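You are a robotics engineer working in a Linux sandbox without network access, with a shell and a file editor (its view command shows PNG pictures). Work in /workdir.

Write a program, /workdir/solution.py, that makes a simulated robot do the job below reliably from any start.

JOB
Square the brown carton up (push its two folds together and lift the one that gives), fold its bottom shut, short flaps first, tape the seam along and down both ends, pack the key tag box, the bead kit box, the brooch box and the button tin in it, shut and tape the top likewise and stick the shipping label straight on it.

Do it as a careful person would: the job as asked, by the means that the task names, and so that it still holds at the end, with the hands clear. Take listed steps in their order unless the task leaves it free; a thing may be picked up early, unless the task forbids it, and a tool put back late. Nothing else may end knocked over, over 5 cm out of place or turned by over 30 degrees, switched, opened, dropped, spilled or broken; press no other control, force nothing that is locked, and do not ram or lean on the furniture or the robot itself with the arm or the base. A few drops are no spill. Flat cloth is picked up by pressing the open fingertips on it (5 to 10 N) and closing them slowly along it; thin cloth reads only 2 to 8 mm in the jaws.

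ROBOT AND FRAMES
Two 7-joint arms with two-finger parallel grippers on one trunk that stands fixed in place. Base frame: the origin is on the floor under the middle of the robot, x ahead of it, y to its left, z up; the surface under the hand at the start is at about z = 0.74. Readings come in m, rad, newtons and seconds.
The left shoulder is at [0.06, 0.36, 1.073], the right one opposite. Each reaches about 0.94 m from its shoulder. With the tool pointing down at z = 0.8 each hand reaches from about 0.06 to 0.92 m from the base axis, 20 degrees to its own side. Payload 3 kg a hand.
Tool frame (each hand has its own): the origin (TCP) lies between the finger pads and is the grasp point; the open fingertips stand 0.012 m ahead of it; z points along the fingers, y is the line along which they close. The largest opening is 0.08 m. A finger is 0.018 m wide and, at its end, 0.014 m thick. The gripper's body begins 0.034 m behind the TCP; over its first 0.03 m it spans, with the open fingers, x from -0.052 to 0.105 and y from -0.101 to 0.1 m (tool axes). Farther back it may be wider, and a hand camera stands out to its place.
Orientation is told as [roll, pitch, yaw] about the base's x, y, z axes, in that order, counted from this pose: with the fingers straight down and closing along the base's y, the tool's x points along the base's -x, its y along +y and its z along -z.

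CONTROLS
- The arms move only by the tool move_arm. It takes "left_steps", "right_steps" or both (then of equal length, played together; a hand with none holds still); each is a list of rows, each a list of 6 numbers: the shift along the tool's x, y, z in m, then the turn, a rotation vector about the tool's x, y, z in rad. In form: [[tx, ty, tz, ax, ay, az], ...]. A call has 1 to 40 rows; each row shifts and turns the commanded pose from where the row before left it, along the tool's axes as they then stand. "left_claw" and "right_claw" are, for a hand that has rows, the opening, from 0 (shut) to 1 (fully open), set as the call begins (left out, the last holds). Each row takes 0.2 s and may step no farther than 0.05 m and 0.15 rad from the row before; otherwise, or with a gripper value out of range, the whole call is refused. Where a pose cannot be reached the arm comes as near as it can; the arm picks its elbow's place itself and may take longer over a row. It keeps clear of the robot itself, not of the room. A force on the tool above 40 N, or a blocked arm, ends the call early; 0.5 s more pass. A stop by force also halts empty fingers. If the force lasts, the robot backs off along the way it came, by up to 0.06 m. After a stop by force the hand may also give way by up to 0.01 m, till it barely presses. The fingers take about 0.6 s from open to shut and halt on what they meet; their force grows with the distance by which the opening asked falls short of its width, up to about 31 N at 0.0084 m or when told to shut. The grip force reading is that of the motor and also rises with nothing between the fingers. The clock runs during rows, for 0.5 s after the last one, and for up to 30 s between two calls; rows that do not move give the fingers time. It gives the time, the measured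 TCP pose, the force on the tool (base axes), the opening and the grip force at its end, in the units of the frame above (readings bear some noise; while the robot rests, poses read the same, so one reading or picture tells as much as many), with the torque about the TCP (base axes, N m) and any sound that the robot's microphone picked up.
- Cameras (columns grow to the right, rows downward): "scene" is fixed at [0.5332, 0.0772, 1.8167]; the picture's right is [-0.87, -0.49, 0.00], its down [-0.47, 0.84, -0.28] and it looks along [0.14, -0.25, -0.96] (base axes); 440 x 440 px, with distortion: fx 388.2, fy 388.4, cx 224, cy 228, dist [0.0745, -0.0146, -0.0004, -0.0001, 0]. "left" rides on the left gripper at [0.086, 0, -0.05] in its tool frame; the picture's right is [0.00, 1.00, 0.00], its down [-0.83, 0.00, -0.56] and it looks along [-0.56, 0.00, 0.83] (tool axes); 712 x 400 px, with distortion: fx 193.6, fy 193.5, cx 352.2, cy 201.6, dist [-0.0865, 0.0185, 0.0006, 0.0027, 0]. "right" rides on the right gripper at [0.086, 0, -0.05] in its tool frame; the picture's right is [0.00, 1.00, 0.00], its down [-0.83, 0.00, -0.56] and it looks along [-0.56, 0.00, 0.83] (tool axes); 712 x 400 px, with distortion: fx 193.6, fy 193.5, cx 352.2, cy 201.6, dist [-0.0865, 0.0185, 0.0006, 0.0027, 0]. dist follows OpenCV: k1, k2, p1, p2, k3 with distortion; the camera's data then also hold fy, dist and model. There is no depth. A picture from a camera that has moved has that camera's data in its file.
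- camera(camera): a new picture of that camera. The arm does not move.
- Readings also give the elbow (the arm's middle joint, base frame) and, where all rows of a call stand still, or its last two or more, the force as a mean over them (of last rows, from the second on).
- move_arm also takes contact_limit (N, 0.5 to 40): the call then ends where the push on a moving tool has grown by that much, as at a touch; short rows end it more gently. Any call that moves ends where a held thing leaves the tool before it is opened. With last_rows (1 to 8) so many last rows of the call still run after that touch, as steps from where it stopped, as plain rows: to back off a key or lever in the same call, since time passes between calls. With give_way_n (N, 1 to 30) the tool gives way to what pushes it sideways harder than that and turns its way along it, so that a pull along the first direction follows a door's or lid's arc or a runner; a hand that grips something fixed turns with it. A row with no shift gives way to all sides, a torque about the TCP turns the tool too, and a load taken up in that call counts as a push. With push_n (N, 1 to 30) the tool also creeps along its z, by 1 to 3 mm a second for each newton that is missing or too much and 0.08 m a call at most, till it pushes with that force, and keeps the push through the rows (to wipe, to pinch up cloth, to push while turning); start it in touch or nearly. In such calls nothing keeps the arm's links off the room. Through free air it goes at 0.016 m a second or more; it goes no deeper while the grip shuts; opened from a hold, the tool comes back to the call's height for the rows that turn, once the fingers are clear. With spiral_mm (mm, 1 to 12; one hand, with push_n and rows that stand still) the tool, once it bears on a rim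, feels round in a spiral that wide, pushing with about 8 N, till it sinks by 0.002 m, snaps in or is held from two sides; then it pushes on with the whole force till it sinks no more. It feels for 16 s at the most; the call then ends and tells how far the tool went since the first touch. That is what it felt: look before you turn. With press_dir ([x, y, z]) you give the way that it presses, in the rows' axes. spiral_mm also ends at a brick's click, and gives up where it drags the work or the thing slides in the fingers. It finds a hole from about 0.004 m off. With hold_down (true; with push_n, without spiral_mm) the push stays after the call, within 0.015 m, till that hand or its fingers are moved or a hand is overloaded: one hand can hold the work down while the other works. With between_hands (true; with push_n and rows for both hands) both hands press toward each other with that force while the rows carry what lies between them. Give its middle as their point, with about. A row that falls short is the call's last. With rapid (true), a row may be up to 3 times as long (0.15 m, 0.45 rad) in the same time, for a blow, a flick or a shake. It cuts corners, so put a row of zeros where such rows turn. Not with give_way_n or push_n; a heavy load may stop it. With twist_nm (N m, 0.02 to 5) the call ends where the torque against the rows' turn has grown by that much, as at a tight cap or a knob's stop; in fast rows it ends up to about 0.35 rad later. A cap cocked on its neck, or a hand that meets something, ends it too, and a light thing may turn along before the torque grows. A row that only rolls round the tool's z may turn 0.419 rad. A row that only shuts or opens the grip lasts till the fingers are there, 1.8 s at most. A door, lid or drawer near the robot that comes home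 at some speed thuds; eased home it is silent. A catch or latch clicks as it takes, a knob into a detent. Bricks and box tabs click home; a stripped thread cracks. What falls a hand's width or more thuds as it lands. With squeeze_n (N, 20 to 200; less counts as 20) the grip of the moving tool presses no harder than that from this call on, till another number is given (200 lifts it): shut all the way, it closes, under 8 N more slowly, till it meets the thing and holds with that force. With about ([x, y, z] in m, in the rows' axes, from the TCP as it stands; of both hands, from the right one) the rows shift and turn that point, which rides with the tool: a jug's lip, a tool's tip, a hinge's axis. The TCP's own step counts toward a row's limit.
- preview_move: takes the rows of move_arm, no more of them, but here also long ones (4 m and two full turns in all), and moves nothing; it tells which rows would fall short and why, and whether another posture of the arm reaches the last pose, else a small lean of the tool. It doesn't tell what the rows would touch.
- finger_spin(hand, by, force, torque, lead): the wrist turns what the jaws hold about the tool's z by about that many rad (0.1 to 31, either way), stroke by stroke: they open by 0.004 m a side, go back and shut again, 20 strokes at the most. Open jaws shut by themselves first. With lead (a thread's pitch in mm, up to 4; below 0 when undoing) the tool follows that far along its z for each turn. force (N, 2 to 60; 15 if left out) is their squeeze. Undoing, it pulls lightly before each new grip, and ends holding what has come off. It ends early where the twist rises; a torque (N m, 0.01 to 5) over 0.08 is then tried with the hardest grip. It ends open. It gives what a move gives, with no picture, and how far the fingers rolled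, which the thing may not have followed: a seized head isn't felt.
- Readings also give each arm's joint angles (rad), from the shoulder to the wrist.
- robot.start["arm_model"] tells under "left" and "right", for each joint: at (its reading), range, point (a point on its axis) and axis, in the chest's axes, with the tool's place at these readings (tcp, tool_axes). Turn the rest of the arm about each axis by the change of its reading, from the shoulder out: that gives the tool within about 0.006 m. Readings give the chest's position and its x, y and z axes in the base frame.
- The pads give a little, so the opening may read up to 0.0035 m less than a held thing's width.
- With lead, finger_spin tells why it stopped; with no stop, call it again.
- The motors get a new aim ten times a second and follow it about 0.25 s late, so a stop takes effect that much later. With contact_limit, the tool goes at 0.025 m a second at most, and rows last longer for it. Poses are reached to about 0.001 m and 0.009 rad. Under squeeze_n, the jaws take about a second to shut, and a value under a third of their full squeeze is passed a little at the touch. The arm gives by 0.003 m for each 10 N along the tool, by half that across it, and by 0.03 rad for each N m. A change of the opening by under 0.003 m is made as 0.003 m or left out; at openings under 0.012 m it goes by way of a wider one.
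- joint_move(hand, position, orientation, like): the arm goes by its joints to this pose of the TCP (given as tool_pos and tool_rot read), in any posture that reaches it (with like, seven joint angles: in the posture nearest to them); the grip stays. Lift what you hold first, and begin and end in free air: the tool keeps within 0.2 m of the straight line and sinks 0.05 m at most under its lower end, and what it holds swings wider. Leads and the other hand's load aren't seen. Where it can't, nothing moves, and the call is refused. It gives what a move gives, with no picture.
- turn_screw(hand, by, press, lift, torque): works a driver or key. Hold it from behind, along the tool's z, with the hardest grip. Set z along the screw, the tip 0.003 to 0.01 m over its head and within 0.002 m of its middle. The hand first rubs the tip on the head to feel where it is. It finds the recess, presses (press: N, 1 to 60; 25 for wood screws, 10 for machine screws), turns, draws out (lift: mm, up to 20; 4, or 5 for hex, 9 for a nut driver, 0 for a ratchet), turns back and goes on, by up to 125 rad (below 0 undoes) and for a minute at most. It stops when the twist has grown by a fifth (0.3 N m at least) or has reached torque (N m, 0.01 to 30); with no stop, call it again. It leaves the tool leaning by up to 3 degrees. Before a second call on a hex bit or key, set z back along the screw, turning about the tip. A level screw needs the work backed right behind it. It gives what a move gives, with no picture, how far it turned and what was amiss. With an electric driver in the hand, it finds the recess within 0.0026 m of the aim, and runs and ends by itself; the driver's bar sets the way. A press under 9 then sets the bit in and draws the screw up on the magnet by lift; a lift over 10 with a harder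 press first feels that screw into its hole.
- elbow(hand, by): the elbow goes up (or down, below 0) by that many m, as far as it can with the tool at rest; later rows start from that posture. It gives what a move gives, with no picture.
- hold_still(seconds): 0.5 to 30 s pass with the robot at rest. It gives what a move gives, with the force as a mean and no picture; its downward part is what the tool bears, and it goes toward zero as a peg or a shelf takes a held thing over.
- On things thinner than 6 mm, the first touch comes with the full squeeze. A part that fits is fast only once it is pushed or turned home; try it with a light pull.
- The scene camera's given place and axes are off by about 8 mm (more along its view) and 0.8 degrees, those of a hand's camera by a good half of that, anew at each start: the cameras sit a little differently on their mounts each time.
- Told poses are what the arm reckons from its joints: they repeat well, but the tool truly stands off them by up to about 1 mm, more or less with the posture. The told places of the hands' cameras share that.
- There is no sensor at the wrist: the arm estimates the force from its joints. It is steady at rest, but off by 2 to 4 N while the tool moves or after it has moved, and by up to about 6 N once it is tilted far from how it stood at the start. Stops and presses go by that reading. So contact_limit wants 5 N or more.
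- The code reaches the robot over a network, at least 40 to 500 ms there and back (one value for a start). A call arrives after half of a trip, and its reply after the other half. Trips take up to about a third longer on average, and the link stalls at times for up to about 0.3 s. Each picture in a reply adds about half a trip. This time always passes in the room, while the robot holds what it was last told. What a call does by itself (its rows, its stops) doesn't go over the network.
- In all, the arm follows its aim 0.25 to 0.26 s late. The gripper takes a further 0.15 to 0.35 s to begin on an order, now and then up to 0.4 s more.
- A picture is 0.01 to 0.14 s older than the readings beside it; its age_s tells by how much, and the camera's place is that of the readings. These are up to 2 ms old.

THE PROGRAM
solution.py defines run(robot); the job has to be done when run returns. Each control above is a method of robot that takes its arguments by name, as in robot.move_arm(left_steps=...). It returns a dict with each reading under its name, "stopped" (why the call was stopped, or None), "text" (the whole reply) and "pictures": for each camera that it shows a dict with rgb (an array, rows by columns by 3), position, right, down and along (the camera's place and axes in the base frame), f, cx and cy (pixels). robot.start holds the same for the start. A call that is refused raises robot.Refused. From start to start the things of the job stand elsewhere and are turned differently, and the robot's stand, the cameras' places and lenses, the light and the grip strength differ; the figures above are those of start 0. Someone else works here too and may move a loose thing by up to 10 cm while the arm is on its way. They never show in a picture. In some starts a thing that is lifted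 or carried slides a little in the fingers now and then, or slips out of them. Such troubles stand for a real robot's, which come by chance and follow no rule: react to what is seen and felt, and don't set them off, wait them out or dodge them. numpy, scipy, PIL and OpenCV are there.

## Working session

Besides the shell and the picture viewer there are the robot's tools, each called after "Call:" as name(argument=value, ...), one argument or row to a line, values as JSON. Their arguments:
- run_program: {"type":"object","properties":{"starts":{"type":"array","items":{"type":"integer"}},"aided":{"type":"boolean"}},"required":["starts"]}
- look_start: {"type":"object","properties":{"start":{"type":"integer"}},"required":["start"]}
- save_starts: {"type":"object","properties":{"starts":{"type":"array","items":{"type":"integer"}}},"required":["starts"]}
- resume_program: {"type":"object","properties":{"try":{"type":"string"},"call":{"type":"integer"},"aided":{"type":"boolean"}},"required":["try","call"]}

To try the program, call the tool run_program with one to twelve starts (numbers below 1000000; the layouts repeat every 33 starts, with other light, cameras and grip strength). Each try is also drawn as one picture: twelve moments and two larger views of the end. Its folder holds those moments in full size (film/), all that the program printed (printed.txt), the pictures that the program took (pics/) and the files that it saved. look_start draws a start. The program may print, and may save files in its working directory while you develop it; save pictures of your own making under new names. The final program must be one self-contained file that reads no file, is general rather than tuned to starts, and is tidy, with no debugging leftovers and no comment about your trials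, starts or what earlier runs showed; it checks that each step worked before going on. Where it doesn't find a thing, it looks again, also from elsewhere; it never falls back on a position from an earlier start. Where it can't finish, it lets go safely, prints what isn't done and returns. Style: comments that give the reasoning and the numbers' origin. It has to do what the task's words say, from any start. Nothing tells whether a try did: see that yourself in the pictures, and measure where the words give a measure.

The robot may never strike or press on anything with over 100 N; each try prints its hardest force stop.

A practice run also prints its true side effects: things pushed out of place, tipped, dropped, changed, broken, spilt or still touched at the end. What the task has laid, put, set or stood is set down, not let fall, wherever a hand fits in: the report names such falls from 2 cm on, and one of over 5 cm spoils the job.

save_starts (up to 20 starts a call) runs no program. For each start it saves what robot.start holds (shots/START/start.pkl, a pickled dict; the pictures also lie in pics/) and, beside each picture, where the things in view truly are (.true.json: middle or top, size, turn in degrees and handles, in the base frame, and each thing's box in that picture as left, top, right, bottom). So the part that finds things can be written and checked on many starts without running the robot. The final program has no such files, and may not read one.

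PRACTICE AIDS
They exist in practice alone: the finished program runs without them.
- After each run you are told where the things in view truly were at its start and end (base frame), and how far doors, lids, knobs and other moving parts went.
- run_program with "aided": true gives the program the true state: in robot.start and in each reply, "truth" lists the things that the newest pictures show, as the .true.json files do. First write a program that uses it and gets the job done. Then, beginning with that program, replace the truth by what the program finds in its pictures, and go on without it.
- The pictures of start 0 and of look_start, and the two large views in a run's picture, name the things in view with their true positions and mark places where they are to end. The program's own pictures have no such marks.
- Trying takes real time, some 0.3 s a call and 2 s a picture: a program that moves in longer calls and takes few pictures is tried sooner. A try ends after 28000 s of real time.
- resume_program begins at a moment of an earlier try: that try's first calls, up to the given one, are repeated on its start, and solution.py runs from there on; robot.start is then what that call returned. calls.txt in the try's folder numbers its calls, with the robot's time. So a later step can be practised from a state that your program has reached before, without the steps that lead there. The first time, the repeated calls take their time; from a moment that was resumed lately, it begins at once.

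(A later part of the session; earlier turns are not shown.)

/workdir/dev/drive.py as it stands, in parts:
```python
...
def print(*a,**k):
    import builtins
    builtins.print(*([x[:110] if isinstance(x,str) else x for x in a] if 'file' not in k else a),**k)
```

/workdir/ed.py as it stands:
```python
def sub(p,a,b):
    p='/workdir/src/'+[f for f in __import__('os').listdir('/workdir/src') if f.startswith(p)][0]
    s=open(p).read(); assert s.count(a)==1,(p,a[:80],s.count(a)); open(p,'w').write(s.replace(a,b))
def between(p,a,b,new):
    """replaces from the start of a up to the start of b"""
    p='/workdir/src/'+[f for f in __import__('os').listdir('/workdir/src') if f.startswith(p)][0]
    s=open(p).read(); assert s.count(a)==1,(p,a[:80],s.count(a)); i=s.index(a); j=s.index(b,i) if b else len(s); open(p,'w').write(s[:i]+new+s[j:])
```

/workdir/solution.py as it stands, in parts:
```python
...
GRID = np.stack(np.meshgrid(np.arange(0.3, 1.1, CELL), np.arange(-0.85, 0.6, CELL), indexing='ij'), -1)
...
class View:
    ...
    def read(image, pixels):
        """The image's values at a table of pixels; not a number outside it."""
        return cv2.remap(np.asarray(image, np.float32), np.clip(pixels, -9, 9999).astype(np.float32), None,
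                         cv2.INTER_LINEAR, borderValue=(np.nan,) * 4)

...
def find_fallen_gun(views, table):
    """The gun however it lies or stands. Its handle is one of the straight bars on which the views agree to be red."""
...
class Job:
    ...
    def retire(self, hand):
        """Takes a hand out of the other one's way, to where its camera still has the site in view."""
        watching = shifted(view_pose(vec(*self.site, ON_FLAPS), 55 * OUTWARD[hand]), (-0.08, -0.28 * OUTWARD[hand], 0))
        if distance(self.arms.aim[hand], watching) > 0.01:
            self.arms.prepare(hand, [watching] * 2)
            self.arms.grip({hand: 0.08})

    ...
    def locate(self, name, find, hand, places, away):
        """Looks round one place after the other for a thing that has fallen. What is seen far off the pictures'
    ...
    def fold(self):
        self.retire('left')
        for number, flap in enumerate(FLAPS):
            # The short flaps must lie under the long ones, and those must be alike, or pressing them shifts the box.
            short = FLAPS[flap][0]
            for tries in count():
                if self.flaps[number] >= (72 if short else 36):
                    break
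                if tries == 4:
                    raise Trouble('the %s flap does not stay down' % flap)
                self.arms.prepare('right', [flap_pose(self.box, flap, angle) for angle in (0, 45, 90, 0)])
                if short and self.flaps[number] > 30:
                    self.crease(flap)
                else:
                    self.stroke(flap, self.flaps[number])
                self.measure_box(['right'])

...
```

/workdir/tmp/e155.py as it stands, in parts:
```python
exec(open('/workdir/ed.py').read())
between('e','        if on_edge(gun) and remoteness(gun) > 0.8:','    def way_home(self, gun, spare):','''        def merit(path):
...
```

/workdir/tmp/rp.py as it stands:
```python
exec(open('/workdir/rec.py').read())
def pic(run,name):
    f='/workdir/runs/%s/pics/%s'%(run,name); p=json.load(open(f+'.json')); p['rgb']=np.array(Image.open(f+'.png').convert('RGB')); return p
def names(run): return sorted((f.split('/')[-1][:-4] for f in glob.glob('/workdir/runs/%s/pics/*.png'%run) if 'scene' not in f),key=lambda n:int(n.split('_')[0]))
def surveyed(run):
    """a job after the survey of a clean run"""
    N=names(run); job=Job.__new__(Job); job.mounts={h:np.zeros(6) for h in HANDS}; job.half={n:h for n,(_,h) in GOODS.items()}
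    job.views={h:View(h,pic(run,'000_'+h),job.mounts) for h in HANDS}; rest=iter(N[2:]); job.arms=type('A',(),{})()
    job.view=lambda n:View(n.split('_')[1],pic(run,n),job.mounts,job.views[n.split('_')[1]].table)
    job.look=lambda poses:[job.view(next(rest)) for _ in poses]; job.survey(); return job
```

View /workdir/tmp/o.png

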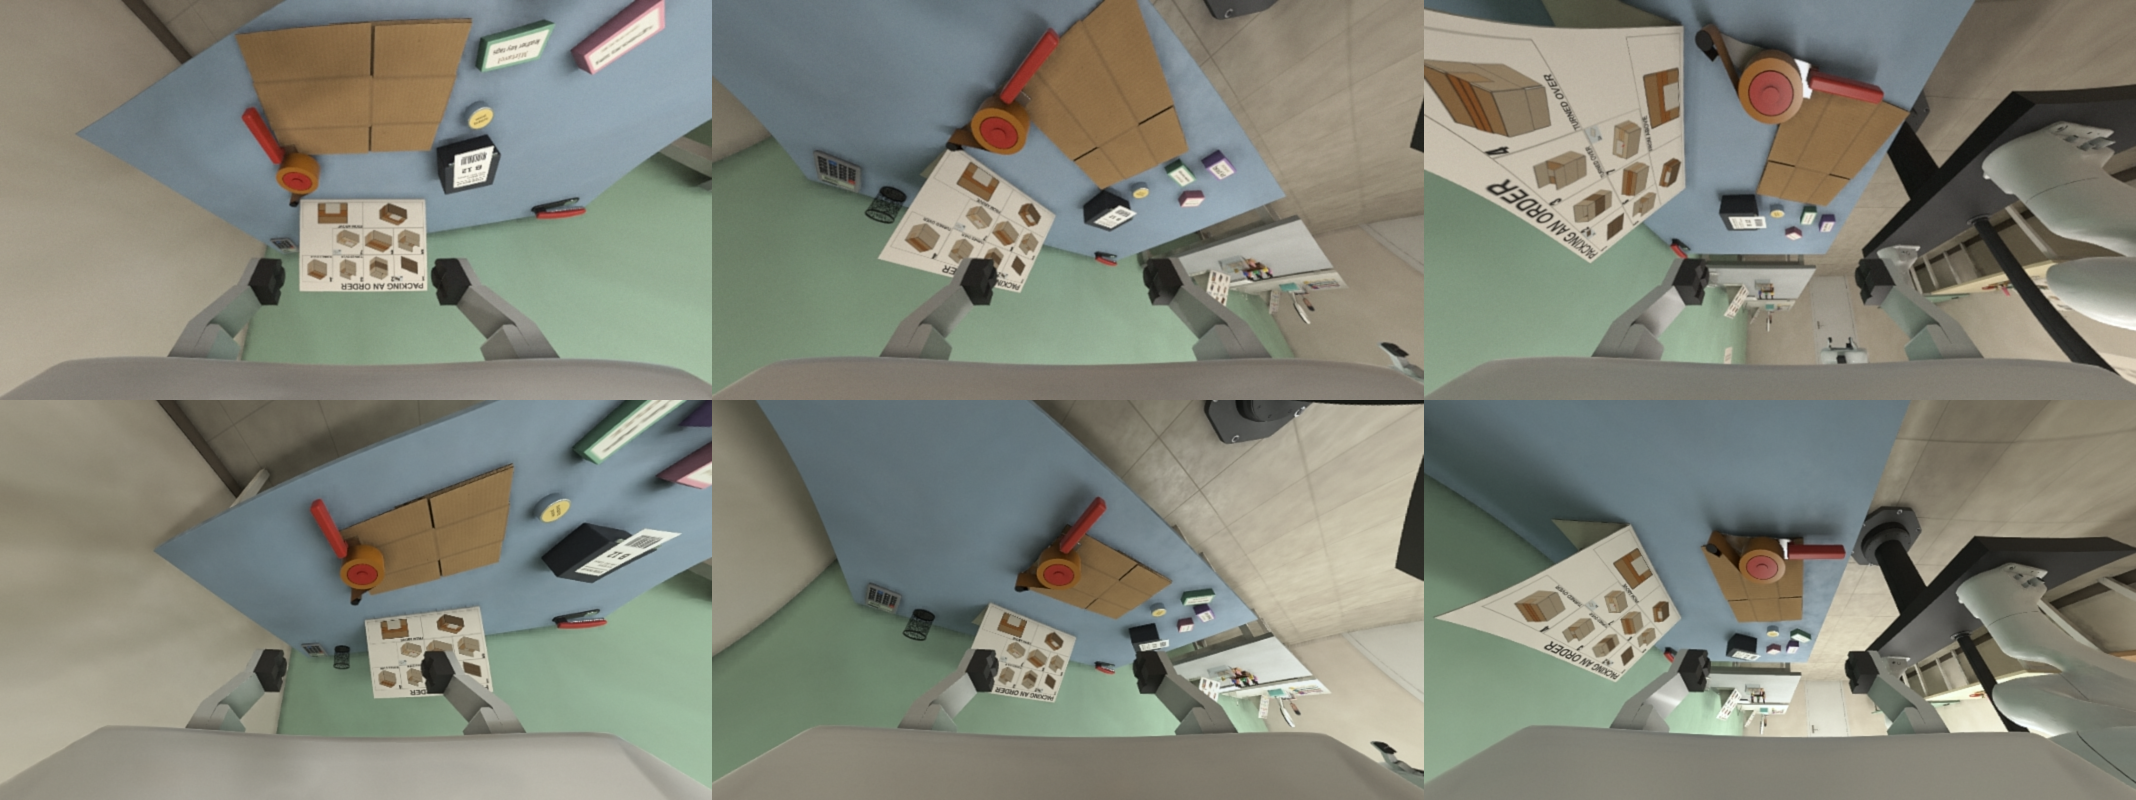

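```bash
cd /workdir; grep -n "self.goods" src/e_job.py | sed -n 1,60p | grep -n "pop\|del \|= " | cut -c1-170; sed -i '50s/find_good=lambda v,t,n,h:/find_good=lambda v,t,n,h,*a:/' tmp/world.py; sed -n '/def pack/,/def clear_feeder/p' src/e_job.py
```

```text
1:191:            self.goods = {name: find_good(views, self.table, name, self.half[name]) for name in GOODS}
2:193:            things = {'flat carton': self.flat, 'tape gun': self.gun, 'label': self.label, **self.goods}
4:238:            in_the_way = [name for name, place in self.goods.items()
5:298:                tool = shifted(self.goods[name], shift) @ grasp
6:307:            tool = self.goods[name] @ grasp
7:318:            found = find_good(views, self.table, name, self.half[name], self.goods[name])
8:322:            spin = wrap(heading(found[:3, 0]) - heading(self.goods[name][:3, 0]), 180) * (name != 'button tin')
10:326:            self.goods[name] = place
11:333:        self.goods[name] = self.approach(name, find, self.goods[name], plan)
12:334:        tool = self.goods[name] @ chosen[-1]
14:387:        way = [raised(T, 0.06) for T in (self.goods[name], goal(grasp))]
15:393:        self.goods[name], self.handled = goal(grasp), None
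16:398:        good, half, things = self.goods[name], self.half[name], self.others(name)
17:420:                self.goods[name] = shifted(good, way)
19:430:        half, near = GOODS[name][1], self.goods[name][:2, 3]
20:437:                self.goods[name] = level(*good[:2, 3], TABLE + half[up], heading(good[:3, order[0]]))
25:910:        name, before = next(iter(self.goods)), self.inside
26:911:        self.inside = {name: in_box(views[0], self.box, name) for name in self.goods}
27:913:            del self.goods[name]
28:921:            short, tool = min(y, 0.012), self.goods[name] @ grasp
    def pack(self):
        if self.goods and self.flaps[3] > -55:
            # Bent to 125 degrees outward, the near flap rests about 70 degrees open.
            out = [opening_pose(self.box, angle) for angle in sweep(self.flaps[3], -125, 7)]
            back = [opening_pose(self.box, angle) for angle in sweep(-125, -75, 7)]
            self.expect(['near'], -72)
            self.bend_near_flap([raised(out[0], 0.025)] + out, back + [raised(back[-1], 0.05)], 0.04)
            if self.flaps[3] > -55:
                raise Trouble('the near flap does not stay open')
        if self.goods:
            self.look_into_box()
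            self.settle()
        for name, *how in PACKING:
            if name in self.goods:
                self.put_in(name, *how)
                self.look_into_box()
                if name in self.goods:
                    raise Trouble('the %s is not in the box' % name)
        if self.flaps[3] < -35:
            ways = [raising_paths(self.box, self.flaps[3], yaw) for yaw in (-40, -50, -30)]
            self.expect(['near'], -17)
            self.bend_near_flap(*ways[self.arms.easiest('left', [up + back for up, back in ways], enough=0.15)], 0)
            if self.flaps[3] < -35:
                raise Trouble('the near flap does not stay up')

    def look_into_box(self):
        """Strikes off the next of the goods if its colour has come into the box. Each shows 600 square mm or more."""
        self.retire('right')
        views = self.look({'left': view_pose(self.box[:3, 3], -55, 0.3, 0)}) + [self.picture('right')]
        if self.see_box(views) is None:
            raise Trouble('the carton is not in its place')
        name, before = next(iter(self.goods)), self.inside
        self.inside = {name: in_box(views[0], self.box, name) for name in self.goods}
        if before and self.inside[name] > before[name] + 250:
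            del self.goods[name]

    def put_in(self, name, offset, lean, y, beneath, gap):
        height = gap + self.half[name][2] + (2 * self.half[beneath][2] if beneath else 0)

        def way_in(grasp):
            # It rises over the flaps, and toward the robot where the hand would have to stretch. It goes down
            # 0.015 m short of the far wall, whose flap stands upright, and on till it touches.
            short, tool = min(y, 0.012), self.goods[name] @ grasp
            places = [packing_pose(self.box, *place) for place in
                      ((short, 0.24), (short, height + 0.004), (y, height), (y, 0.016))]
            spins = [level(0, 0, 0, spin) @ grasp for spin in range(0, 360, 30 if name == 'button tin' else 180)]
            return [shifted(tool, (-0.05 * (tool[0, 3] > 0.7), 0, 0.22))] + [
                min((place @ spin for spin in spins), key=lambda T: T[:3, 0] @ self.box[:3, 1]) for place in places]
        choices, move = [(offset, 0.012, lean, 0)], self.arms.move
        if self.best_grasp(name, choices, way_in)[0] < 0:
            self.put_aside(name)
        risen, over, *way = way_in(self.pick(name, choices, way_in))
        move({'left': [risen, over]}, step=0.03)
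        while True:
            try:
                move({'left': raised(way[0], 0.03)}, step=0.015)
                self.set_down(way)
                break
            except Slipped:     # it has fallen straight down, and is taken up from there to be laid in its place
                move({'left': raised(way[0], 0.03)}, opening={'left': 0.08}, step=0.015, dwell=2)
                move({'left': raised(way[0], -0.012)}, step=0.0025, contact_limit=6)
                self.take_hold(name)
        free = raised(self.arms.aim['left'], 0.015)
        move({'left': [free, raised(way[0], free[2, 3] - way[0][2, 3]), raised(over, -0.04)]}, step=0.015)

    # ------------------------------------------------------------ the label

    def clear_feeder(self):
```

```bash
cd /workdir; cat > tmp/e156.py <<'E'
exec(open('/workdir/ed.py').read())
sub('e','''        self.retire('left')
        push = None
        for _ in range(8):
            gun = self.locate('tape gun', find_fallen_gun, 'right', [near, self.gun[:2, 3], self.site], 0.46)
''','''
        def find(views, table):     # the pink one of the goods could pass for its handle
            for place in self.goods.values():
                table = table & (np.linalg.norm(GRID - place[:2, 3], axis=2) > 0.07)
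            return find_fallen_gun(views, table)
        self.retire('left')
        push = None
        for _ in range(8):
            gun = self.locate('tape gun', find, 'right', [near, self.gun[:2, 3], self.site], 0.46)
''')
E
python3 tmp/e156.py; cat src/*.py > solution.py; awk 'length>120{print FILENAME": "FNR}' src/*.py
cat > tmp/g158.py <<'E'
import os; os.environ['OMP_NUM_THREADS']=os.environ['OPENBLAS_NUM_THREADS']='1'
exec(open('/workdir/tmp/rp.py').read())
for run,ns in (('152_start22',['054_right', '058_right', '062_right']),('152_start28',['066_right', '070_right', '073_right'])):
    job=surveyed(run); table=job.table; print(table.dtype)
    for place in job.goods.values(): table = table & (np.linalg.norm(GRID - place[:2, 3], axis=2) > 0.07)
    F=find_fallen_gun([job.view(n) for n in ns],table); print(None if F is None else np.round(F[:3,3],3))
E
python3 tmp/g158.py & (cd tmp; python3 world.py 1 10 1 22 2>&1 | tail -3 | cut -c1-200); wait; rm -rf old/src_153; cp -r src old/src_153
```

```text
bool
[ 0.684 -0.525  0.782]
bool
[ 0.718 -0.477  0.777]
== 22/1 site [ 0.58 -0.11] bro(0.70,0.20) key(0.52,0.24) bea(0.63,0.28) but(0.76,0.28)  (33s)
     peel_label<stick_label l/feeder -0.004
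```

Call:
run_program(
  starts=[129,130,131,132,133,134,135,136,137,138],
)

```text
start 129: the program ran to its end; ended at 1733 s after 819 calls; force stops 0; side effects: none; picture: runs/153_start129/film.png
truly, at the start (base frame, m): brown carton middle [0.741, -0.207, 0.742], turned -92.0 degrees; key tag box middle [0.555, 0.058, 0.754], turned -12.0 degrees; brown carton inside top [0.696, -0.206, 0.818], turned -92.0 degrees; bead kit box middle [0.488, 0.217, 0.757], turned 62.0 degrees; brooch box middle [0.672, 0.095, 0.756], turned -162.0 degrees; button tin middle [0.511, -0.102, 0.754], turned -38.0 degrees; shipping label middle [0.802, 0.032, 0.815], turned -115.0 degrees; brown carton front bottom flap middle [0.652, -0.205, 0.742], turned to 0.0 degrees (shut 90.0, open 0.0); brown carton back bottom flap middle [0.647, -0.354, 0.751], turned to 0.0 degrees (shut 90.0, open 0.0); brown carton left bottom flap middle [0.657, -0.17, 0.748], turned to 0.0 degrees (shut 90.0, open 0.0); brown carton back wall middle [0.736, -0.357, 0.751], turned to 178.0 degrees (shut 90.0, open 0.0); brown carton left wall middle [0.742, -0.172, 0.748], turned to 2.0 degrees (shut 90.0, open 0.0); brown carton left top flap middle [0.827, -0.174, 0.748], turned to 0.0 degrees (shut 90.0, open 0.0); brown carton front top flap middle [0.829, -0.21, 0.742], turned to 0.0 degrees (shut 90.0, open 0.0); brown carton back top flap middle [0.825, -0.36, 0.751], turned to 0.0 degrees (shut 90.0, open 0.0); red tape gun middle [0.716, -0.541, 0.769], turned 5.0 degrees
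truly, at the end (base frame, m): brown carton middle [0.63, -0.079, 0.792], turned -39.0 degrees; shipping label middle [0.557, -0.16, 0.845], turned -129.0 degrees
truly, parts that move: brown carton front bottom flap turns from 90 (shut) to 0 (open) degrees: 0 at the start, 0 to 90.3 on the way, 90 at the end; brown carton back bottom flap turns from 90 (shut) to 0 (open) degrees: 0 at the start, -0.3 to 90.3 on the way, 90 at the end; brown carton left bottom flap turns from 90 (shut) to 0 (open) degrees: 0 at the start, 0 to 149 on the way, 89.7 at the end; brown carton back wall turns from 90 (shut) to 0 (open) degrees: 178 at the start, 45 to 178 on the way, 90.2 at the end; brown carton left wall turns from 90 (shut) to 0 (open) degrees: 2 at the start, 2 to 135 on the way, 89.8 at the end; brown carton left top flap turns from 90 (shut) to 0 (open) degrees: 0 at the start, 0 to 145.6 on the way, 90 at the end; brown carton front top flap turns from 90 (shut) to 0 (open) degrees: 0 at the start, -126.2 to 90.4 on the way, 90.3 at the end; brown carton back top flap turns from 90 (shut) to 0 (open) degrees: 0 at the start, -1 to 90.3 on the way, 90.3 at the end
Trouble in making room: the brooch box is not in the hand
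The carton is packed, taped and labelled.

start 130: the program ran to its end; ended at 2980 s after 1212 calls; force stops 1, the hardest at 40 N; side effects: none; picture: runs/153_start130/film.png
truly, at the start (base frame, m): brown carton middle [0.633, -0.201, 0.742], turned -91.0 degrees; key tag box middle [0.527, 0.025, 0.754], turned 155.0 degrees; brown carton inside top [0.588, -0.2, 0.818], turned -91.0 degrees; bead kit box middle [0.646, -0.035, 0.757], turned -170.0 degrees; brooch box middle [0.589, 0.158, 0.756], turned 76.0 degrees; button tin middle [0.512, 0.135, 0.754], turned -170.0 degrees; shipping label middle [0.772, 0.032, 0.815], turned -118.0 degrees; brown carton back bottom flap middle [0.542, -0.349, 0.751], turned to 0.0 degrees (shut 90.0, open 0.0); brown carton back wall middle [0.63, -0.35, 0.751], turned to 178.0 degrees (shut 90.0, open 0.0); brown carton front bottom flap middle [0.544, -0.199, 0.742], turned to 0.0 degrees (shut 90.0, open 0.0); brown carton left bottom flap middle [0.549, -0.164, 0.748], turned to 0.0 degrees (shut 90.0, open 0.0); brown carton left wall middle [0.634, -0.166, 0.748], turned to 2.0 degrees (shut 90.0, open 0.0); brown carton back top flap middle [0.719, -0.352, 0.751], turned to 0.0 degrees (shut 90.0, open 0.0); brown carton front top flap middle [0.722, -0.202, 0.742], turned to 0.0 degrees (shut 90.0, open 0.0); brown carton left top flap middle [0.718, -0.167, 0.748], turned to 0.0 degrees (shut 90.0, open 0.0); label feeder middle [0.795, 0.02, 0.777], turned -118.0 degrees
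truly, at the end (base frame, m): brown carton middle [0.628, -0.075, 0.792], turned -40.0 degrees; shipping label middle [0.563, -0.161, 0.845], turned -128.0 degrees
truly, parts that move: brown carton back bottom flap turns from 90 (shut) to 0 (open) degrees: 0 at the start, 0 to 90.4 on the way, 90 at the end; brown carton back wall turns from 90 (shut) to 0 (open) degrees: 178 at the start, 45 to 178 on the way, 91.4 at the end; brown carton front bottom flap turns from 90 (shut) to 0 (open) degrees: 0 at the start, 0 to 90.4 on the way, 90 at the end; brown carton left bottom flap turns from 90 (shut) to 0 (open) degrees: 0 at the start, 0 to 152.2 on the way, 89.7 at the end; brown carton left wall turns from 90 (shut) to 0 (open) degrees: 2 at the start, 2 to 135 on the way, 88.6 at the end; brown carton back top flap turns from 90 (shut) to 0 (open) degrees: 0 at the start, -1.2 to 90.3 on the way, 90.3 at the end; brown carton front top flap turns from 90 (shut) to 0 (open) degrees: 0 at the start, -126.1 to 90.3 on the way, 90.2 at the end; brown carton left top flap turns from 90 (shut) to 0 (open) degrees: 0 at the start, -0.4 to 146.4 on the way, 90 at the end
Trouble in taping the bottom: what was held has left the hand
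Trouble in taping the bottom: what was held has left the hand
Trouble in taping the bottom: what was held has left the hand
The carton is packed, taped and labelled.

start 131: the program ran to its end; ended at 1945 s after 913 calls; force stops 0; side effects: none; picture: runs/153_start131/film.png
truly, at the start (base frame, m): brown carton middle [0.594, -0.15, 0.742], turned -72.0 degrees; key tag box middle [0.519, 0.068, 0.754], turned 71.0 degrees; brown carton inside top [0.551, -0.163, 0.818], turned -72.0 degrees; bead kit box middle [0.493, 0.175, 0.757], turned 166.0 degrees; brooch box middle [0.615, 0.236, 0.756], turned 108.0 degrees; button tin middle [0.652, 0.079, 0.754], turned -118.0 degrees; shipping label middle [0.768, 0.139, 0.815], turned -75.0 degrees; brown carton left bottom flap middle [0.502, -0.142, 0.748], turned to 0.0 degrees (shut 90.0, open 0.0); brown carton front bottom flap middle [0.509, -0.177, 0.742], turned to 0.0 degrees (shut 90.0, open 0.0); brown carton left wall middle [0.583, -0.116, 0.748], turned to 2.0 degrees (shut 90.0, open 0.0); brown carton back bottom flap middle [0.554, -0.319, 0.751], turned to 0.0 degrees (shut 90.0, open 0.0); brown carton back wall middle [0.639, -0.293, 0.751], turned to 178.0 degrees (shut 90.0, open 0.0); brown carton left top flap middle [0.664, -0.091, 0.748], turned to 0.0 degrees (shut 90.0, open 0.0); brown carton front top flap middle [0.679, -0.123, 0.742], turned to 0.0 degrees (shut 90.0, open 0.0); brown carton back top flap middle [0.724, -0.266, 0.751], turned to 0.0 degrees (shut 90.0, open 0.0); label feeder middle [0.793, 0.146, 0.777], turned -75.0 degrees
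truly, at the end (base frame, m): brown carton middle [0.626, -0.077, 0.792], turned -39.0 degrees; shipping label middle [0.562, -0.168, 0.845], turned -129.0 degrees
truly, parts that move: brown carton left bottom flap turns from 90 (shut) to 0 (open) degrees: 0 at the start, 0 to 153.7 on the way, 89.7 at the end; brown carton front bottom flap turns from 90 (shut) to 0 (open) degrees: 0 at the start, 0 to 90.4 on the way, 90 at the end; brown carton left wall turns from 90 (shut) to 0 (open) degrees: 2 at the start, 2 to 135 on the way, 89.4 at the end; brown carton back bottom flap turns from 90 (shut) to 0 (open) degrees: 0 at the start, -0.1 to 90.3 on the way, 90 at the end; brown carton back wall turns from 90 (shut) to 0 (open) degrees: 178 at the start, 45 to 178 on the way, 90.6 at the end; brown carton left top flap turns from 90 (shut) to 0 (open) degrees: 0 at the start, 0 to 149.2 on the way, 90 at the end; brown carton front top flap turns from 90 (shut) to 0 (open) degrees: 0 at the start, -126.9 to 90.4 on the way, 90.3 at the end; brown carton back top flap turns from 90 (shut) to 0 (open) degrees: 0 at the start, -1.1 to 90.3 on the way, 90.3 at the end
Trouble in taping the bottom: what was held has left the hand
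Trouble in packing: what was held has left the hand
The carton is packed, taped and labelled.

start 132: the program ran to its end; ended at 1966 s after 886 calls; force stops 0; side effects: none; picture: runs/153_start132/film.png
truly, at the start (base frame, m): brown carton middle [0.649, -0.188, 0.742], turned -71.0 degrees; key tag box middle [0.736, 0.196, 0.754], turned 87.0 degrees; brown carton inside top [0.607, -0.202, 0.818], turned -71.0 degrees; bead kit box middle [0.615, -0.005, 0.757], turned 81.0 degrees; brooch box middle [0.767, 0.011, 0.756], turned -52.0 degrees; button tin middle [0.624, 0.091, 0.754], turned 59.0 degrees; shipping label middle [0.886, 0.009, 0.815], turned -65.0 degrees; brown carton left bottom flap middle [0.557, -0.182, 0.748], turned to 0.0 degrees (shut 90.0, open 0.0); brown carton front bottom flap middle [0.565, -0.216, 0.742], turned to 0.0 degrees (shut 90.0, open 0.0); brown carton back bottom flap middle [0.613, -0.358, 0.751], turned to 0.0 degrees (shut 90.0, open 0.0); brown carton left wall middle [0.637, -0.154, 0.748], turned to 2.0 degrees (shut 90.0, open 0.0); brown carton back wall middle [0.697, -0.329, 0.751], turned to 178.0 degrees (shut 90.0, open 0.0); brown carton left top flap middle [0.718, -0.127, 0.748], turned to 0.0 degrees (shut 90.0, open 0.0); brown carton front top flap middle [0.733, -0.159, 0.742], turned to 0.0 degrees (shut 90.0, open 0.0); brown carton back top flap middle [0.781, -0.301, 0.751], turned to 0.0 degrees (shut 90.0, open 0.0)
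truly, at the end (base frame, m): brown carton middle [0.668, -0.119, 0.792], turned -39.0 degrees; shipping label middle [0.593, -0.204, 0.845], turned -129.0 degrees
truly, parts that move: brown carton left bottom flap turns from 90 (shut) to 0 (open) degrees: 0 at the start, 0 to 150.4 on the way, 89.7 at the end; brown carton front bottom flap turns from 90 (shut) to 0 (open) degrees: 0 at the start, 0 to 90.3 on the way, 90 at the end; brown carton back bottom flap turns from 90 (shut) to 0 (open) degrees: 0 at the start, -1.1 to 90.3 on the way, 90 at the end; brown carton left wall turns from 90 (shut) to 0 (open) degrees: 2 at the start, 2 to 135 on the way, 89.7 at the end; brown carton back wall turns from 90 (shut) to 0 (open) degrees: 178 at the start, 45 to 178 on the way, 90.3 at the end; brown carton left top flap turns from 90 (shut) to 0 (open) degrees: 0 at the start, 0 to 147.1 on the way, 90 at the end; brown carton front top flap turns from 90 (shut) to 0 (open) degrees: 0 at the start, -125.6 to 90.3 on the way, 90.3 at the end; brown carton back top flap turns from 90 (shut) to 0 (open) degrees: 0 at the start, -1.2 to 90.3 on the way, 90.3 at the end
Trouble in taping the bottom: what was held has left the hand
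The carton is packed, taped and labelled.

start 133: the program ran to its end; ended at 2050 s after 926 calls; force stops 0; side effects: none; picture: runs/153_start133/film.png
truly, at the start (base frame, m): brown carton middle [0.634, -0.112, 0.742], turned -68.0 degrees; key tag box middle [0.692, 0.117, 0.754], turned 17.0 degrees; brown carton inside top [0.592, -0.129, 0.818], turned -68.0 degrees; bead kit box middle [0.558, 0.233, 0.757], turned 63.0 degrees; brooch box middle [0.58, 0.118, 0.756], turned -141.0 degrees; button tin middle [0.818, 0.276, 0.754], turned -49.0 degrees; shipping label middle [0.86, 0.084, 0.815], turned -86.0 degrees; brown carton left bottom flap middle [0.542, -0.111, 0.748], turned to 0.0 degrees (shut 90.0, open 0.0); brown carton front bottom flap middle [0.551, -0.145, 0.742], turned to 0.0 degrees (shut 90.0, open 0.0); brown carton left wall middle [0.621, -0.08, 0.748], turned to 2.0 degrees (shut 90.0, open 0.0); brown carton back bottom flap middle [0.606, -0.284, 0.751], turned to 0.0 degrees (shut 90.0, open 0.0); brown carton back wall middle [0.689, -0.252, 0.751], turned to 178.0 degrees (shut 90.0, open 0.0); brown carton left top flap middle [0.7, -0.048, 0.748], turned to 0.0 degrees (shut 90.0, open 0.0); brown carton front top flap middle [0.717, -0.08, 0.742], turned to 0.0 degrees (shut 90.0, open 0.0); brown carton back top flap middle [0.772, -0.219, 0.751], turned to 0.0 degrees (shut 90.0, open 0.0)
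truly, at the end (base frame, m): brown carton middle [0.63, -0.077, 0.792], turned -39.0 degrees; shipping label middle [0.554, -0.159, 0.845], turned -129.0 degrees
truly, parts that move: brown carton left bottom flap turns from 90 (shut) to 0 (open) degrees: 0 at the start, -0.1 to 152.6 on the way, 89.7 at the end; brown carton front bottom flap turns from 90 (shut) to 0 (open) degrees: 0 at the start, 0 to 90.3 on the way, 90 at the end; brown carton left wall turns from 90 (shut) to 0 (open) degrees: 2 at the start, 2 to 135 on the way, 89 at the end; brown carton back bottom flap turns from 90 (shut) to 0 (open) degrees: 0 at the start, -0.7 to 90.3 on the way, 90 at the end; brown carton back wall turns from 90 (shut) to 0 (open) degrees: 178 at the start, 45 to 178 on the way, 91 at the end; brown carton left top flap turns from 90 (shut) to 0 (open) degrees: 0 at the start, -0.4 to 146.4 on the way, 90 at the end; brown carton front top flap turns from 90 (shut) to 0 (open) degrees: 0 at the start, -126.9 to 90.4 on the way, 90.3 at the end; brown carton back top flap turns from 90 (shut) to 0 (open) degrees: 0 at the start, -0.9 to 90.3 on the way, 90.3 at the end
Trouble in making room: what was held has left the hand
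Trouble in taping the bottom: what was held has left the hand
Trouble in packing: what was held has left the hand
Trouble in packing: what was held has left the hand
The carton is packed, taped and labelled.

start 134: the program ran to its end; ended at 1750 s after 785 calls; force stops 0; side effects: none; picture: runs/153_start134/film.png
truly, at the start (base frame, m): brown carton middle [0.661, -0.155, 0.742], turned -60.0 degrees; key tag box middle [0.599, 0.08, 0.754], turned -76.0 degrees; brown carton inside top [0.622, -0.177, 0.818], turned -60.0 degrees; bead kit box middle [0.647, 0.27, 0.757], turned 99.0 degrees; brooch box middle [0.834, 0.202, 0.756], turned 87.0 degrees; button tin middle [0.717, 0.073, 0.754], turned -156.0 degrees; shipping label middle [0.852, 0.069, 0.815], turned -110.0 degrees; brown carton left bottom flap middle [0.57, -0.167, 0.748], turned to 0.0 degrees (shut 90.0, open 0.0); brown carton front bottom flap middle [0.584, -0.2, 0.742], turned to 0.0 degrees (shut 90.0, open 0.0); brown carton left wall middle [0.643, -0.124, 0.748], turned to 2.0 degrees (shut 90.0, open 0.0); brown carton back bottom flap middle [0.66, -0.329, 0.751], turned to 0.0 degrees (shut 90.0, open 0.0); brown carton back wall middle [0.736, -0.284, 0.751], turned to 178.0 degrees (shut 90.0, open 0.0); brown carton left top flap middle [0.717, -0.082, 0.748], turned to 0.0 degrees (shut 90.0, open 0.0); brown carton front top flap middle [0.738, -0.11, 0.742], turned to 0.0 degrees (shut 90.0, open 0.0); brown carton back top flap middle [0.813, -0.24, 0.751], turned to 0.0 degrees (shut 90.0, open 0.0); label feeder middle [0.877, 0.06, 0.777], turned -110.0 degrees
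truly, at the end (base frame, m): brown carton middle [0.669, -0.079, 0.792], turned -39.0 degrees; shipping label middle [0.595, -0.162, 0.845], turned -129.0 degrees
truly, parts that move: brown carton left bottom flap turns from 90 (shut) to 0 (open) degrees: 0 at the start, 0 to 148.9 on the way, 89.7 at the end; brown carton front bottom flap turns from 90 (shut) to 0 (open) degrees: 0 at the start, 0 to 90.3 on the way, 90 at the end; brown carton left wall turns from 90 (shut) to 0 (open) degrees: 2 at the start, 2 to 135 on the way, 89.5 at the end; brown carton back bottom flap turns from 90 (shut) to 0 (open) degrees: 0 at the start, -1.5 to 90.3 on the way, 90 at the end; brown carton back wall turns from 90 (shut) to 0 (open) degrees: 178 at the start, 45 to 178 on the way, 90.5 at the end; brown carton left top flap turns from 90 (shut) to 0 (open) degrees: 0 at the start, 0 to 144 on the way, 90 at the end; brown carton front top flap turns from 90 (shut) to 0 (open) degrees: 0 at the start, -125.8 to 90.3 on the way, 90.3 at the end; brown carton back top flap turns from 90 (shut) to 0 (open) degrees: 0 at the start, -0.5 to 90.3 on the way, 90.3 at the end
The carton is packed, taped and labelled.

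start 135: the program ran to its end; ended at 2380 s after 1119 calls; force stops 0; side effects: none; picture: runs/153_start135/film.png
truly, at the start (base frame, m): brown carton middle [0.631, -0.115, 0.742], turned -113.0 degrees; key tag box middle [0.579, 0.136, 0.754], turned -80.0 degrees; brown carton inside top [0.589, -0.098, 0.818], turned -113.0 degrees; bead kit box middle [0.465, 0.003, 0.757], turned -80.0 degrees; brooch box middle [0.55, 0.26, 0.756], turned -169.0 degrees; button tin middle [0.681, 0.151, 0.754], turned 155.0 degrees; shipping label middle [0.782, 0.137, 0.815], turned -100.0 degrees; brown carton back wall middle [0.573, -0.253, 0.751], turned to 178.0 degrees (shut 90.0, open 0.0); brown carton left wall middle [0.644, -0.083, 0.748], turned to 2.0 degrees (shut 90.0, open 0.0); brown carton back top flap middle [0.655, -0.287, 0.751], turned to 0.0 degrees (shut 90.0, open 0.0); brown carton front top flap middle [0.713, -0.149, 0.742], turned to 0.0 degrees (shut 90.0, open 0.0); brown carton back bottom flap middle [0.491, -0.219, 0.751], turned to 0.0 degrees (shut 90.0, open 0.0); brown carton left top flap middle [0.722, -0.115, 0.748], turned to 0.0 degrees (shut 90.0, open 0.0); brown carton front bottom flap middle [0.549, -0.081, 0.742], turned to 0.0 degrees (shut 90.0, open 0.0); brown carton left bottom flap middle [0.566, -0.05, 0.748], turned to 0.0 degrees (shut 90.0, open 0.0); red tape gun middle [0.67, -0.445, 0.769], turned 17.0 degrees
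truly, at the end (base frame, m): brown carton middle [0.629, -0.078, 0.792], turned -40.0 degrees; shipping label middle [0.556, -0.158, 0.846], turned -129.0 degrees
truly, parts that move: brown carton back wall turns from 90 (shut) to 0 (open) degrees: 178 at the start, 45 to 178 on the way, 91.4 at the end; brown carton left wall turns from 90 (shut) to 0 (open) degrees: 2 at the start, 2 to 135 on the way, 88.6 at the end; brown carton back top flap turns from 90 (shut) to 0 (open) degrees: 0 at the start, -0.8 to 90.3 on the way, 89.1 at the end; brown carton front top flap turns from 90 (shut) to 0 (open) degrees: 0 at the start, -127.9 to 90.3 on the way, 89.1 at the end; brown carton back bottom flap turns from 90 (shut) to 0 (open) degrees: 0 at the start, -1.5 to 90.3 on the way, 90 at the end; brown carton left top flap turns from 90 (shut) to 0 (open) degrees: 0 at the start, -0.5 to 144.5 on the way, 89.7 at the end; brown carton front bottom flap turns from 90 (shut) to 0 (open) degrees: 0 at the start, 0 to 90.4 on the way, 90 at the end; brown carton left bottom flap turns from 90 (shut) to 0 (open) degrees: 0 at the start, 0 to 153.9 on the way, 89.7 at the end
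Trouble in taping the bottom: what was held has left the hand
Trouble in taping the bottom: what was held has left the hand
Trouble in packing: the fingers do not get down beside the brooch box
The carton is packed, taped and labelled.

start 136: the program ran to its end; ended at 2283 s after 887 calls; force stops 0; side effects: none; picture: runs/153_start136/film.png
truly, at the start (base frame, m): brown carton middle [0.578, -0.154, 0.742], turned -99.0 degrees; key tag box middle [0.502, 0.026, 0.754], turned -16.0 degrees; brown carton inside top [0.533, -0.147, 0.818], turned -99.0 degrees; bead kit box middle [0.46, 0.125, 0.757], turned -90.0 degrees; brooch box middle [0.652, 0.025, 0.756], turned 80.0 degrees; button tin middle [0.568, 0.123, 0.754], turned 123.0 degrees; shipping label middle [0.746, 0.017, 0.815], turned -105.0 degrees; brown carton back wall middle [0.554, -0.302, 0.751], turned to 178.0 degrees (shut 90.0, open 0.0); brown carton back bottom flap middle [0.467, -0.288, 0.751], turned to 0.0 degrees (shut 90.0, open 0.0); brown carton front bottom flap middle [0.49, -0.14, 0.742], turned to 0.0 degrees (shut 90.0, open 0.0); brown carton left wall middle [0.583, -0.119, 0.748], turned to 2.0 degrees (shut 90.0, open 0.0); brown carton left bottom flap middle [0.499, -0.106, 0.748], turned to 0.0 degrees (shut 90.0, open 0.0); brown carton back top flap middle [0.642, -0.316, 0.751], turned to 0.0 degrees (shut 90.0, open 0.0); brown carton front top flap middle [0.665, -0.168, 0.742], turned to 0.0 degrees (shut 90.0, open 0.0); brown carton left top flap middle [0.667, -0.132, 0.748], turned to 0.0 degrees (shut 90.0, open 0.0); label feeder middle [0.771, 0.01, 0.777], turned -105.0 degrees
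truly, at the end (base frame, m): brown carton middle [0.624, -0.078, 0.792], turned -39.0 degrees; shipping label middle [0.562, -0.165, 0.845], turned -129.0 degrees
truly, parts that move: brown carton back wall turns from 90 (shut) to 0 (open) degrees: 178 at the start, 45 to 178 on the way, 90.3 at the end; brown carton back bottom flap turns from 90 (shut) to 0 (open) degrees: 0 at the start, 0 to 90.3 on the way, 90 at the end; brown carton front bottom flap turns from 90 (shut) to 0 (open) degrees: 0 at the start, -0.2 to 90.3 on the way, 90 at the end; brown carton left wall turns from 90 (shut) to 0 (open) degrees: 2 at the start, 2 to 135 on the way, 89.7 at the end; brown carton left bottom flap turns from 90 (shut) to 0 (open) degrees: 0 at the start, -0.1 to 149.7 on the way, 89.7 at the end; brown carton back top flap turns from 90 (shut) to 0 (open) degrees: 0 at the start, -0.7 to 90.3 on the way, 90.3 at the end; brown carton front top flap turns from 90 (shut) to 0 (open) degrees: 0 at the start, -127.1 to 90.3 on the way, 90.2 at the end; brown carton left top flap turns from 90 (shut) to 0 (open) degrees: 0 at the start, 0 to 142.2 on the way, 90 at the end
Trouble in looking at the table: not to be seen: label
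The carton is packed, taped and labelled.

start 137: the program ran to its end; ended at 1664 s after 810 calls; force stops 0; side effects: none; picture: runs/153_start137/film.png
truly, at the start (base frame, m): brown carton middle [0.66, -0.056, 0.742], turned -68.0 degrees; key tag box middle [0.61, 0.17, 0.754], turned -15.0 degrees; brown carton inside top [0.619, -0.073, 0.818], turned -68.0 degrees; bead kit box middle [0.768, 0.143, 0.757], turned 32.0 degrees; brooch box middle [0.655, 0.369, 0.756], turned 38.0 degrees; button tin middle [0.668, 0.25, 0.754], turned 3.0 degrees; shipping label middle [0.882, 0.167, 0.815], turned -104.0 degrees; brown carton back bottom flap middle [0.636, -0.229, 0.751], turned to 0.0 degrees (shut 90.0, open 0.0); brown carton back wall middle [0.718, -0.195, 0.751], turned to 178.0 degrees (shut 90.0, open 0.0); brown carton front bottom flap middle [0.578, -0.09, 0.742], turned to 0.0 degrees (shut 90.0, open 0.0); brown carton left bottom flap middle [0.569, -0.056, 0.748], turned to 0.0 degrees (shut 90.0, open 0.0); brown carton left wall middle [0.647, -0.024, 0.748], turned to 2.0 degrees (shut 90.0, open 0.0); brown carton back top flap middle [0.8, -0.161, 0.751], turned to 0.0 degrees (shut 90.0, open 0.0); red tape gun middle [0.711, -0.383, 0.769], turned 10.0 degrees; brown carton front top flap middle [0.743, -0.022, 0.742], turned to 0.0 degrees (shut 90.0, open 0.0); brown carton left top flap middle [0.726, 0.009, 0.748], turned to 0.0 degrees (shut 90.0, open 0.0)
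truly, at the end (base frame, m): brown carton middle [0.67, -0.077, 0.792], turned -39.0 degrees; shipping label middle [0.598, -0.161, 0.845], turned -129.0 degrees
truly, parts that move: brown carton back bottom flap turns from 90 (shut) to 0 (open) degrees: 0 at the start, -0.6 to 90.3 on the way, 90 at the end; brown carton back wall turns from 90 (shut) to 0 (open) degrees: 178 at the start, 45 to 178 on the way, 90.6 at the end; brown carton front bottom flap turns from 90 (shut) to 0 (open) degrees: 0 at the start, 0 to 90.3 on the way, 90 at the end; brown carton left bottom flap turns from 90 (shut) to 0 (open) degrees: 0 at the start, 0 to 152.3 on the way, 89.7 at the end; brown carton left wall turns from 90 (shut) to 0 (open) degrees: 2 at the start, 2 to 135 on the way, 89.4 at the end; brown carton back top flap turns from 90 (shut) to 0 (open) degrees: 0 at the start, -1 to 90.3 on the way, 90.3 at the end; brown carton front top flap turns from 90 (shut) to 0 (open) degrees: 0 at the start, -126.7 to 90.3 on the way, 90.2 at the end; brown carton left top flap turns from 90 (shut) to 0 (open) degrees: 0 at the start, 0 to 146 on the way, 90 at the end
Trouble in making room: the key tag box is not in the hand
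The carton is packed, taped and labelled.

start 138: the program ran to its end; ended at 1888 s after 902 calls; force stops 0; side effects: none; picture: runs/153_start138/film.png
truly, at the start (base frame, m): brown carton middle [0.589, -0.212, 0.742], turned -79.0 degrees; key tag box middle [0.69, -0.015, 0.754], turned 26.0 degrees; brown carton inside top [0.545, -0.221, 0.818], turned -79.0 degrees; bead kit box middle [0.508, 0.109, 0.757], turned -82.0 degrees; brooch box middle [0.595, 0.21, 0.756], turned 49.0 degrees; button tin middle [0.521, -0.004, 0.754], turned 141.0 degrees; shipping label middle [0.805, 0.056, 0.815], turned -75.0 degrees; brown carton back wall middle [0.617, -0.359, 0.751], turned to 178.0 degrees (shut 90.0, open 0.0); brown carton back bottom flap middle [0.53, -0.376, 0.751], turned to 0.0 degrees (shut 90.0, open 0.0); brown carton back top flap middle [0.704, -0.343, 0.751], turned to 0.0 degrees (shut 90.0, open 0.0); brown carton front bottom flap middle [0.501, -0.229, 0.742], turned to 0.0 degrees (shut 90.0, open 0.0); brown carton left wall middle [0.582, -0.178, 0.748], turned to 2.0 degrees (shut 90.0, open 0.0); brown carton left bottom flap middle [0.498, -0.194, 0.748], turned to 0.0 degrees (shut 90.0, open 0.0); brown carton front top flap middle [0.676, -0.196, 0.742], turned to 0.0 degrees (shut 90.0, open 0.0); brown carton left top flap middle [0.665, -0.162, 0.748], turned to 0.0 degrees (shut 90.0, open 0.0); red tape gun middle [0.705, -0.543, 0.769], turned -2.0 degrees
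truly, at the end (base frame, m): brown carton middle [0.623, -0.074, 0.792], turned -40.0 degrees; shipping label middle [0.562, -0.164, 0.845], turned -128.0 degrees
truly, parts that move: brown carton back wall turns from 90 (shut) to 0 (open) degrees: 178 at the start, 45 to 178 on the way, 90.8 at the end; brown carton back bottom flap turns from 90 (shut) to 0 (open) degrees: 0 at the start, -1.1 to 90.3 on the way, 90 at the end; brown carton back top flap turns from 90 (shut) to 0 (open) degrees: 0 at the start, -0.3 to 90.3 on the way, 90.3 at the end; brown carton front bottom flap turns from 90 (shut) to 0 (open) degrees: 0 at the start, 0 to 90.3 on the way, 90 at the end; brown carton left wall turns from 90 (shut) to 0 (open) degrees: 2 at the start, 2 to 135 on the way, 89.2 at the end; brown carton left bottom flap turns from 90 (shut) to 0 (open) degrees: 0 at the start, -0.1 to 151.2 on the way, 89.7 at the end; brown carton front top flap turns from 90 (shut) to 0 (open) degrees: 0 at the start, -128.3 to 90.3 on the way, 90.2 at the end; brown carton left top flap turns from 90 (shut) to 0 (open) degrees: 0 at the start, -0.2 to 145.1 on the way, 90 at the end
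Trouble in making room: what was held has left the hand
Trouble in taping the bottom: what was held has left the hand
The carton is packed, taped and labelled.
```

```bash
cd /workdir; cat src/*.py | cmp - solution.py && cmp solution.py runs/153_start138/solution.py && echo "clean build = tested file"; cat ends.py; echo ----; cat tmp/walls.py; echo ----; cat tmp/tails.py; echo ----; ls runs/153_start129/film; python3 ends.py 153_
```

```text
clean build = tested file
import sys,glob
from PIL import Image,ImageDraw
R=[d for a in sys.argv[1:] for d in sorted(glob.glob('/workdir/runs/%s*'%a))]; o=Image.new('RGB',(1400,300*len(R)))
for i,d in enumerate(R):
    o.paste(Image.open(d+'/film.png').crop((120,600,520,1000)).resize((300,300)),(0,300*i))
    P=sorted(glob.glob(d+'/pics/*_right.png'),key=lambda f:int(f.split('/')[-1].split('_')[0])); L=sorted(glob.glob(d+'/pics/*_left.png'),key=lambda f:int(f.split('/')[-1].split('_')[0]))
    o.paste(Image.open(P[-1]).crop((200,20,520,260)).resize((400,300),Image.LANCZOS).rotate(180),(300,300*i))
    o.paste(Image.open(L[-1]).crop((230,110,470,290)).resize((400,300),Image.LANCZOS).rotate(180),(700,300*i))
    o.paste(Image.open(sorted(glob.glob(d+'/film/*.png'))[0]).resize((300,300)),(1100,300*i))
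    ImageDraw.Draw(o).text((4,300*i+4),d.split('/')[-1],fill=(255,255,0))
o.save('/workdir/tmp/o.png')
----
exec(open('/workdir/tmp/rp.py').read())
from multiprocessing import Pool
def one(run):
    job=surveyed(run); N=names(run); out=run
    L=[n for n in N if 'left' in n][-1]; R=[n for n in N if 'right' in n][-1]
    V={'left':job.view(L),'right':job.view(R)}
    f=find_carton(list(V.values()),lambda b,s:b,level(0.58,-0.13,ON_BOTTOM,LABEL_YAW),[np.full(4,90.)],[90]*4)
    if f is None: return run+' no box'
    box=f[0]
    for h in HANDS:
        line=[(OUTWARD[h]*END,TOP-d) for d in sweep(0.012,0.04,0.004)]
        points = at(box, [[(x, y+a, z) for x, z in line] for y in (-0.009, 0.009, -0.05, 0.05) for a in sweep(-0.006,0.006,0.002)])
        red=V[h].read(V[h].tint[...,0],V[h].pixels(points)).reshape(4,-1,len(line)).mean(1); d=red[:2]-red[2:]
        out+='  %s share %.2f mean %.2f min %.2f max %.2f'%(h,tape_on([V[h]],box,line),d.mean(),d.min(),d.max())
    return out
runs=[d.split('/')[-1] for a in sys.argv[1:] for d in sorted(glob.glob('/workdir/runs/%s*'%a))]
with Pool(4) as p:
    for r in p.map(one,runs): print(r)
----
import sys,glob
from PIL import Image,ImageDraw
R=[d for a in sys.argv[1:] for d in sorted(glob.glob('/workdir/runs/%s*'%a))]
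W,H=230,230; cols=4; o=Image.new('RGB',(2*W*cols,H*((len(R)+cols-1)//cols)))
for i,d in enumerate(R):
    key=lambda f:int(f.split('/')[-1].split('_')[0])
    P=sorted(glob.glob(d+'/pics/*_right.png'),key=key); L=sorted(glob.glob(d+'/pics/*_left.png'),key=key)
    x,y=(i%cols)*2*W,(i//cols)*H
    o.paste(Image.open(L[-1]).rotate(180).crop((340,150,440,250)).resize((W,H),Image.LANCZOS),(x,y))
    o.paste(Image.open(P[-1]).rotate(180).crop((335,215,435,315)).point(lambda v:min(255,int(v*1.5))).resize((W,H),Image.LANCZOS),(x+W,y))
    ImageDraw.Draw(o).text((x+4,y+4),d.split('/')[-1],fill=(255,255,0))
o.save('/workdir/tmp/o.png')
----
00_0s.png
01_62s.png
02_99s.png
03_167s.png
04_272s.png
05_422s.png
06_583s.png
07_802s.png
08_990s.png
09_1224s.png
10_1434s.png
11_1733s.png
```

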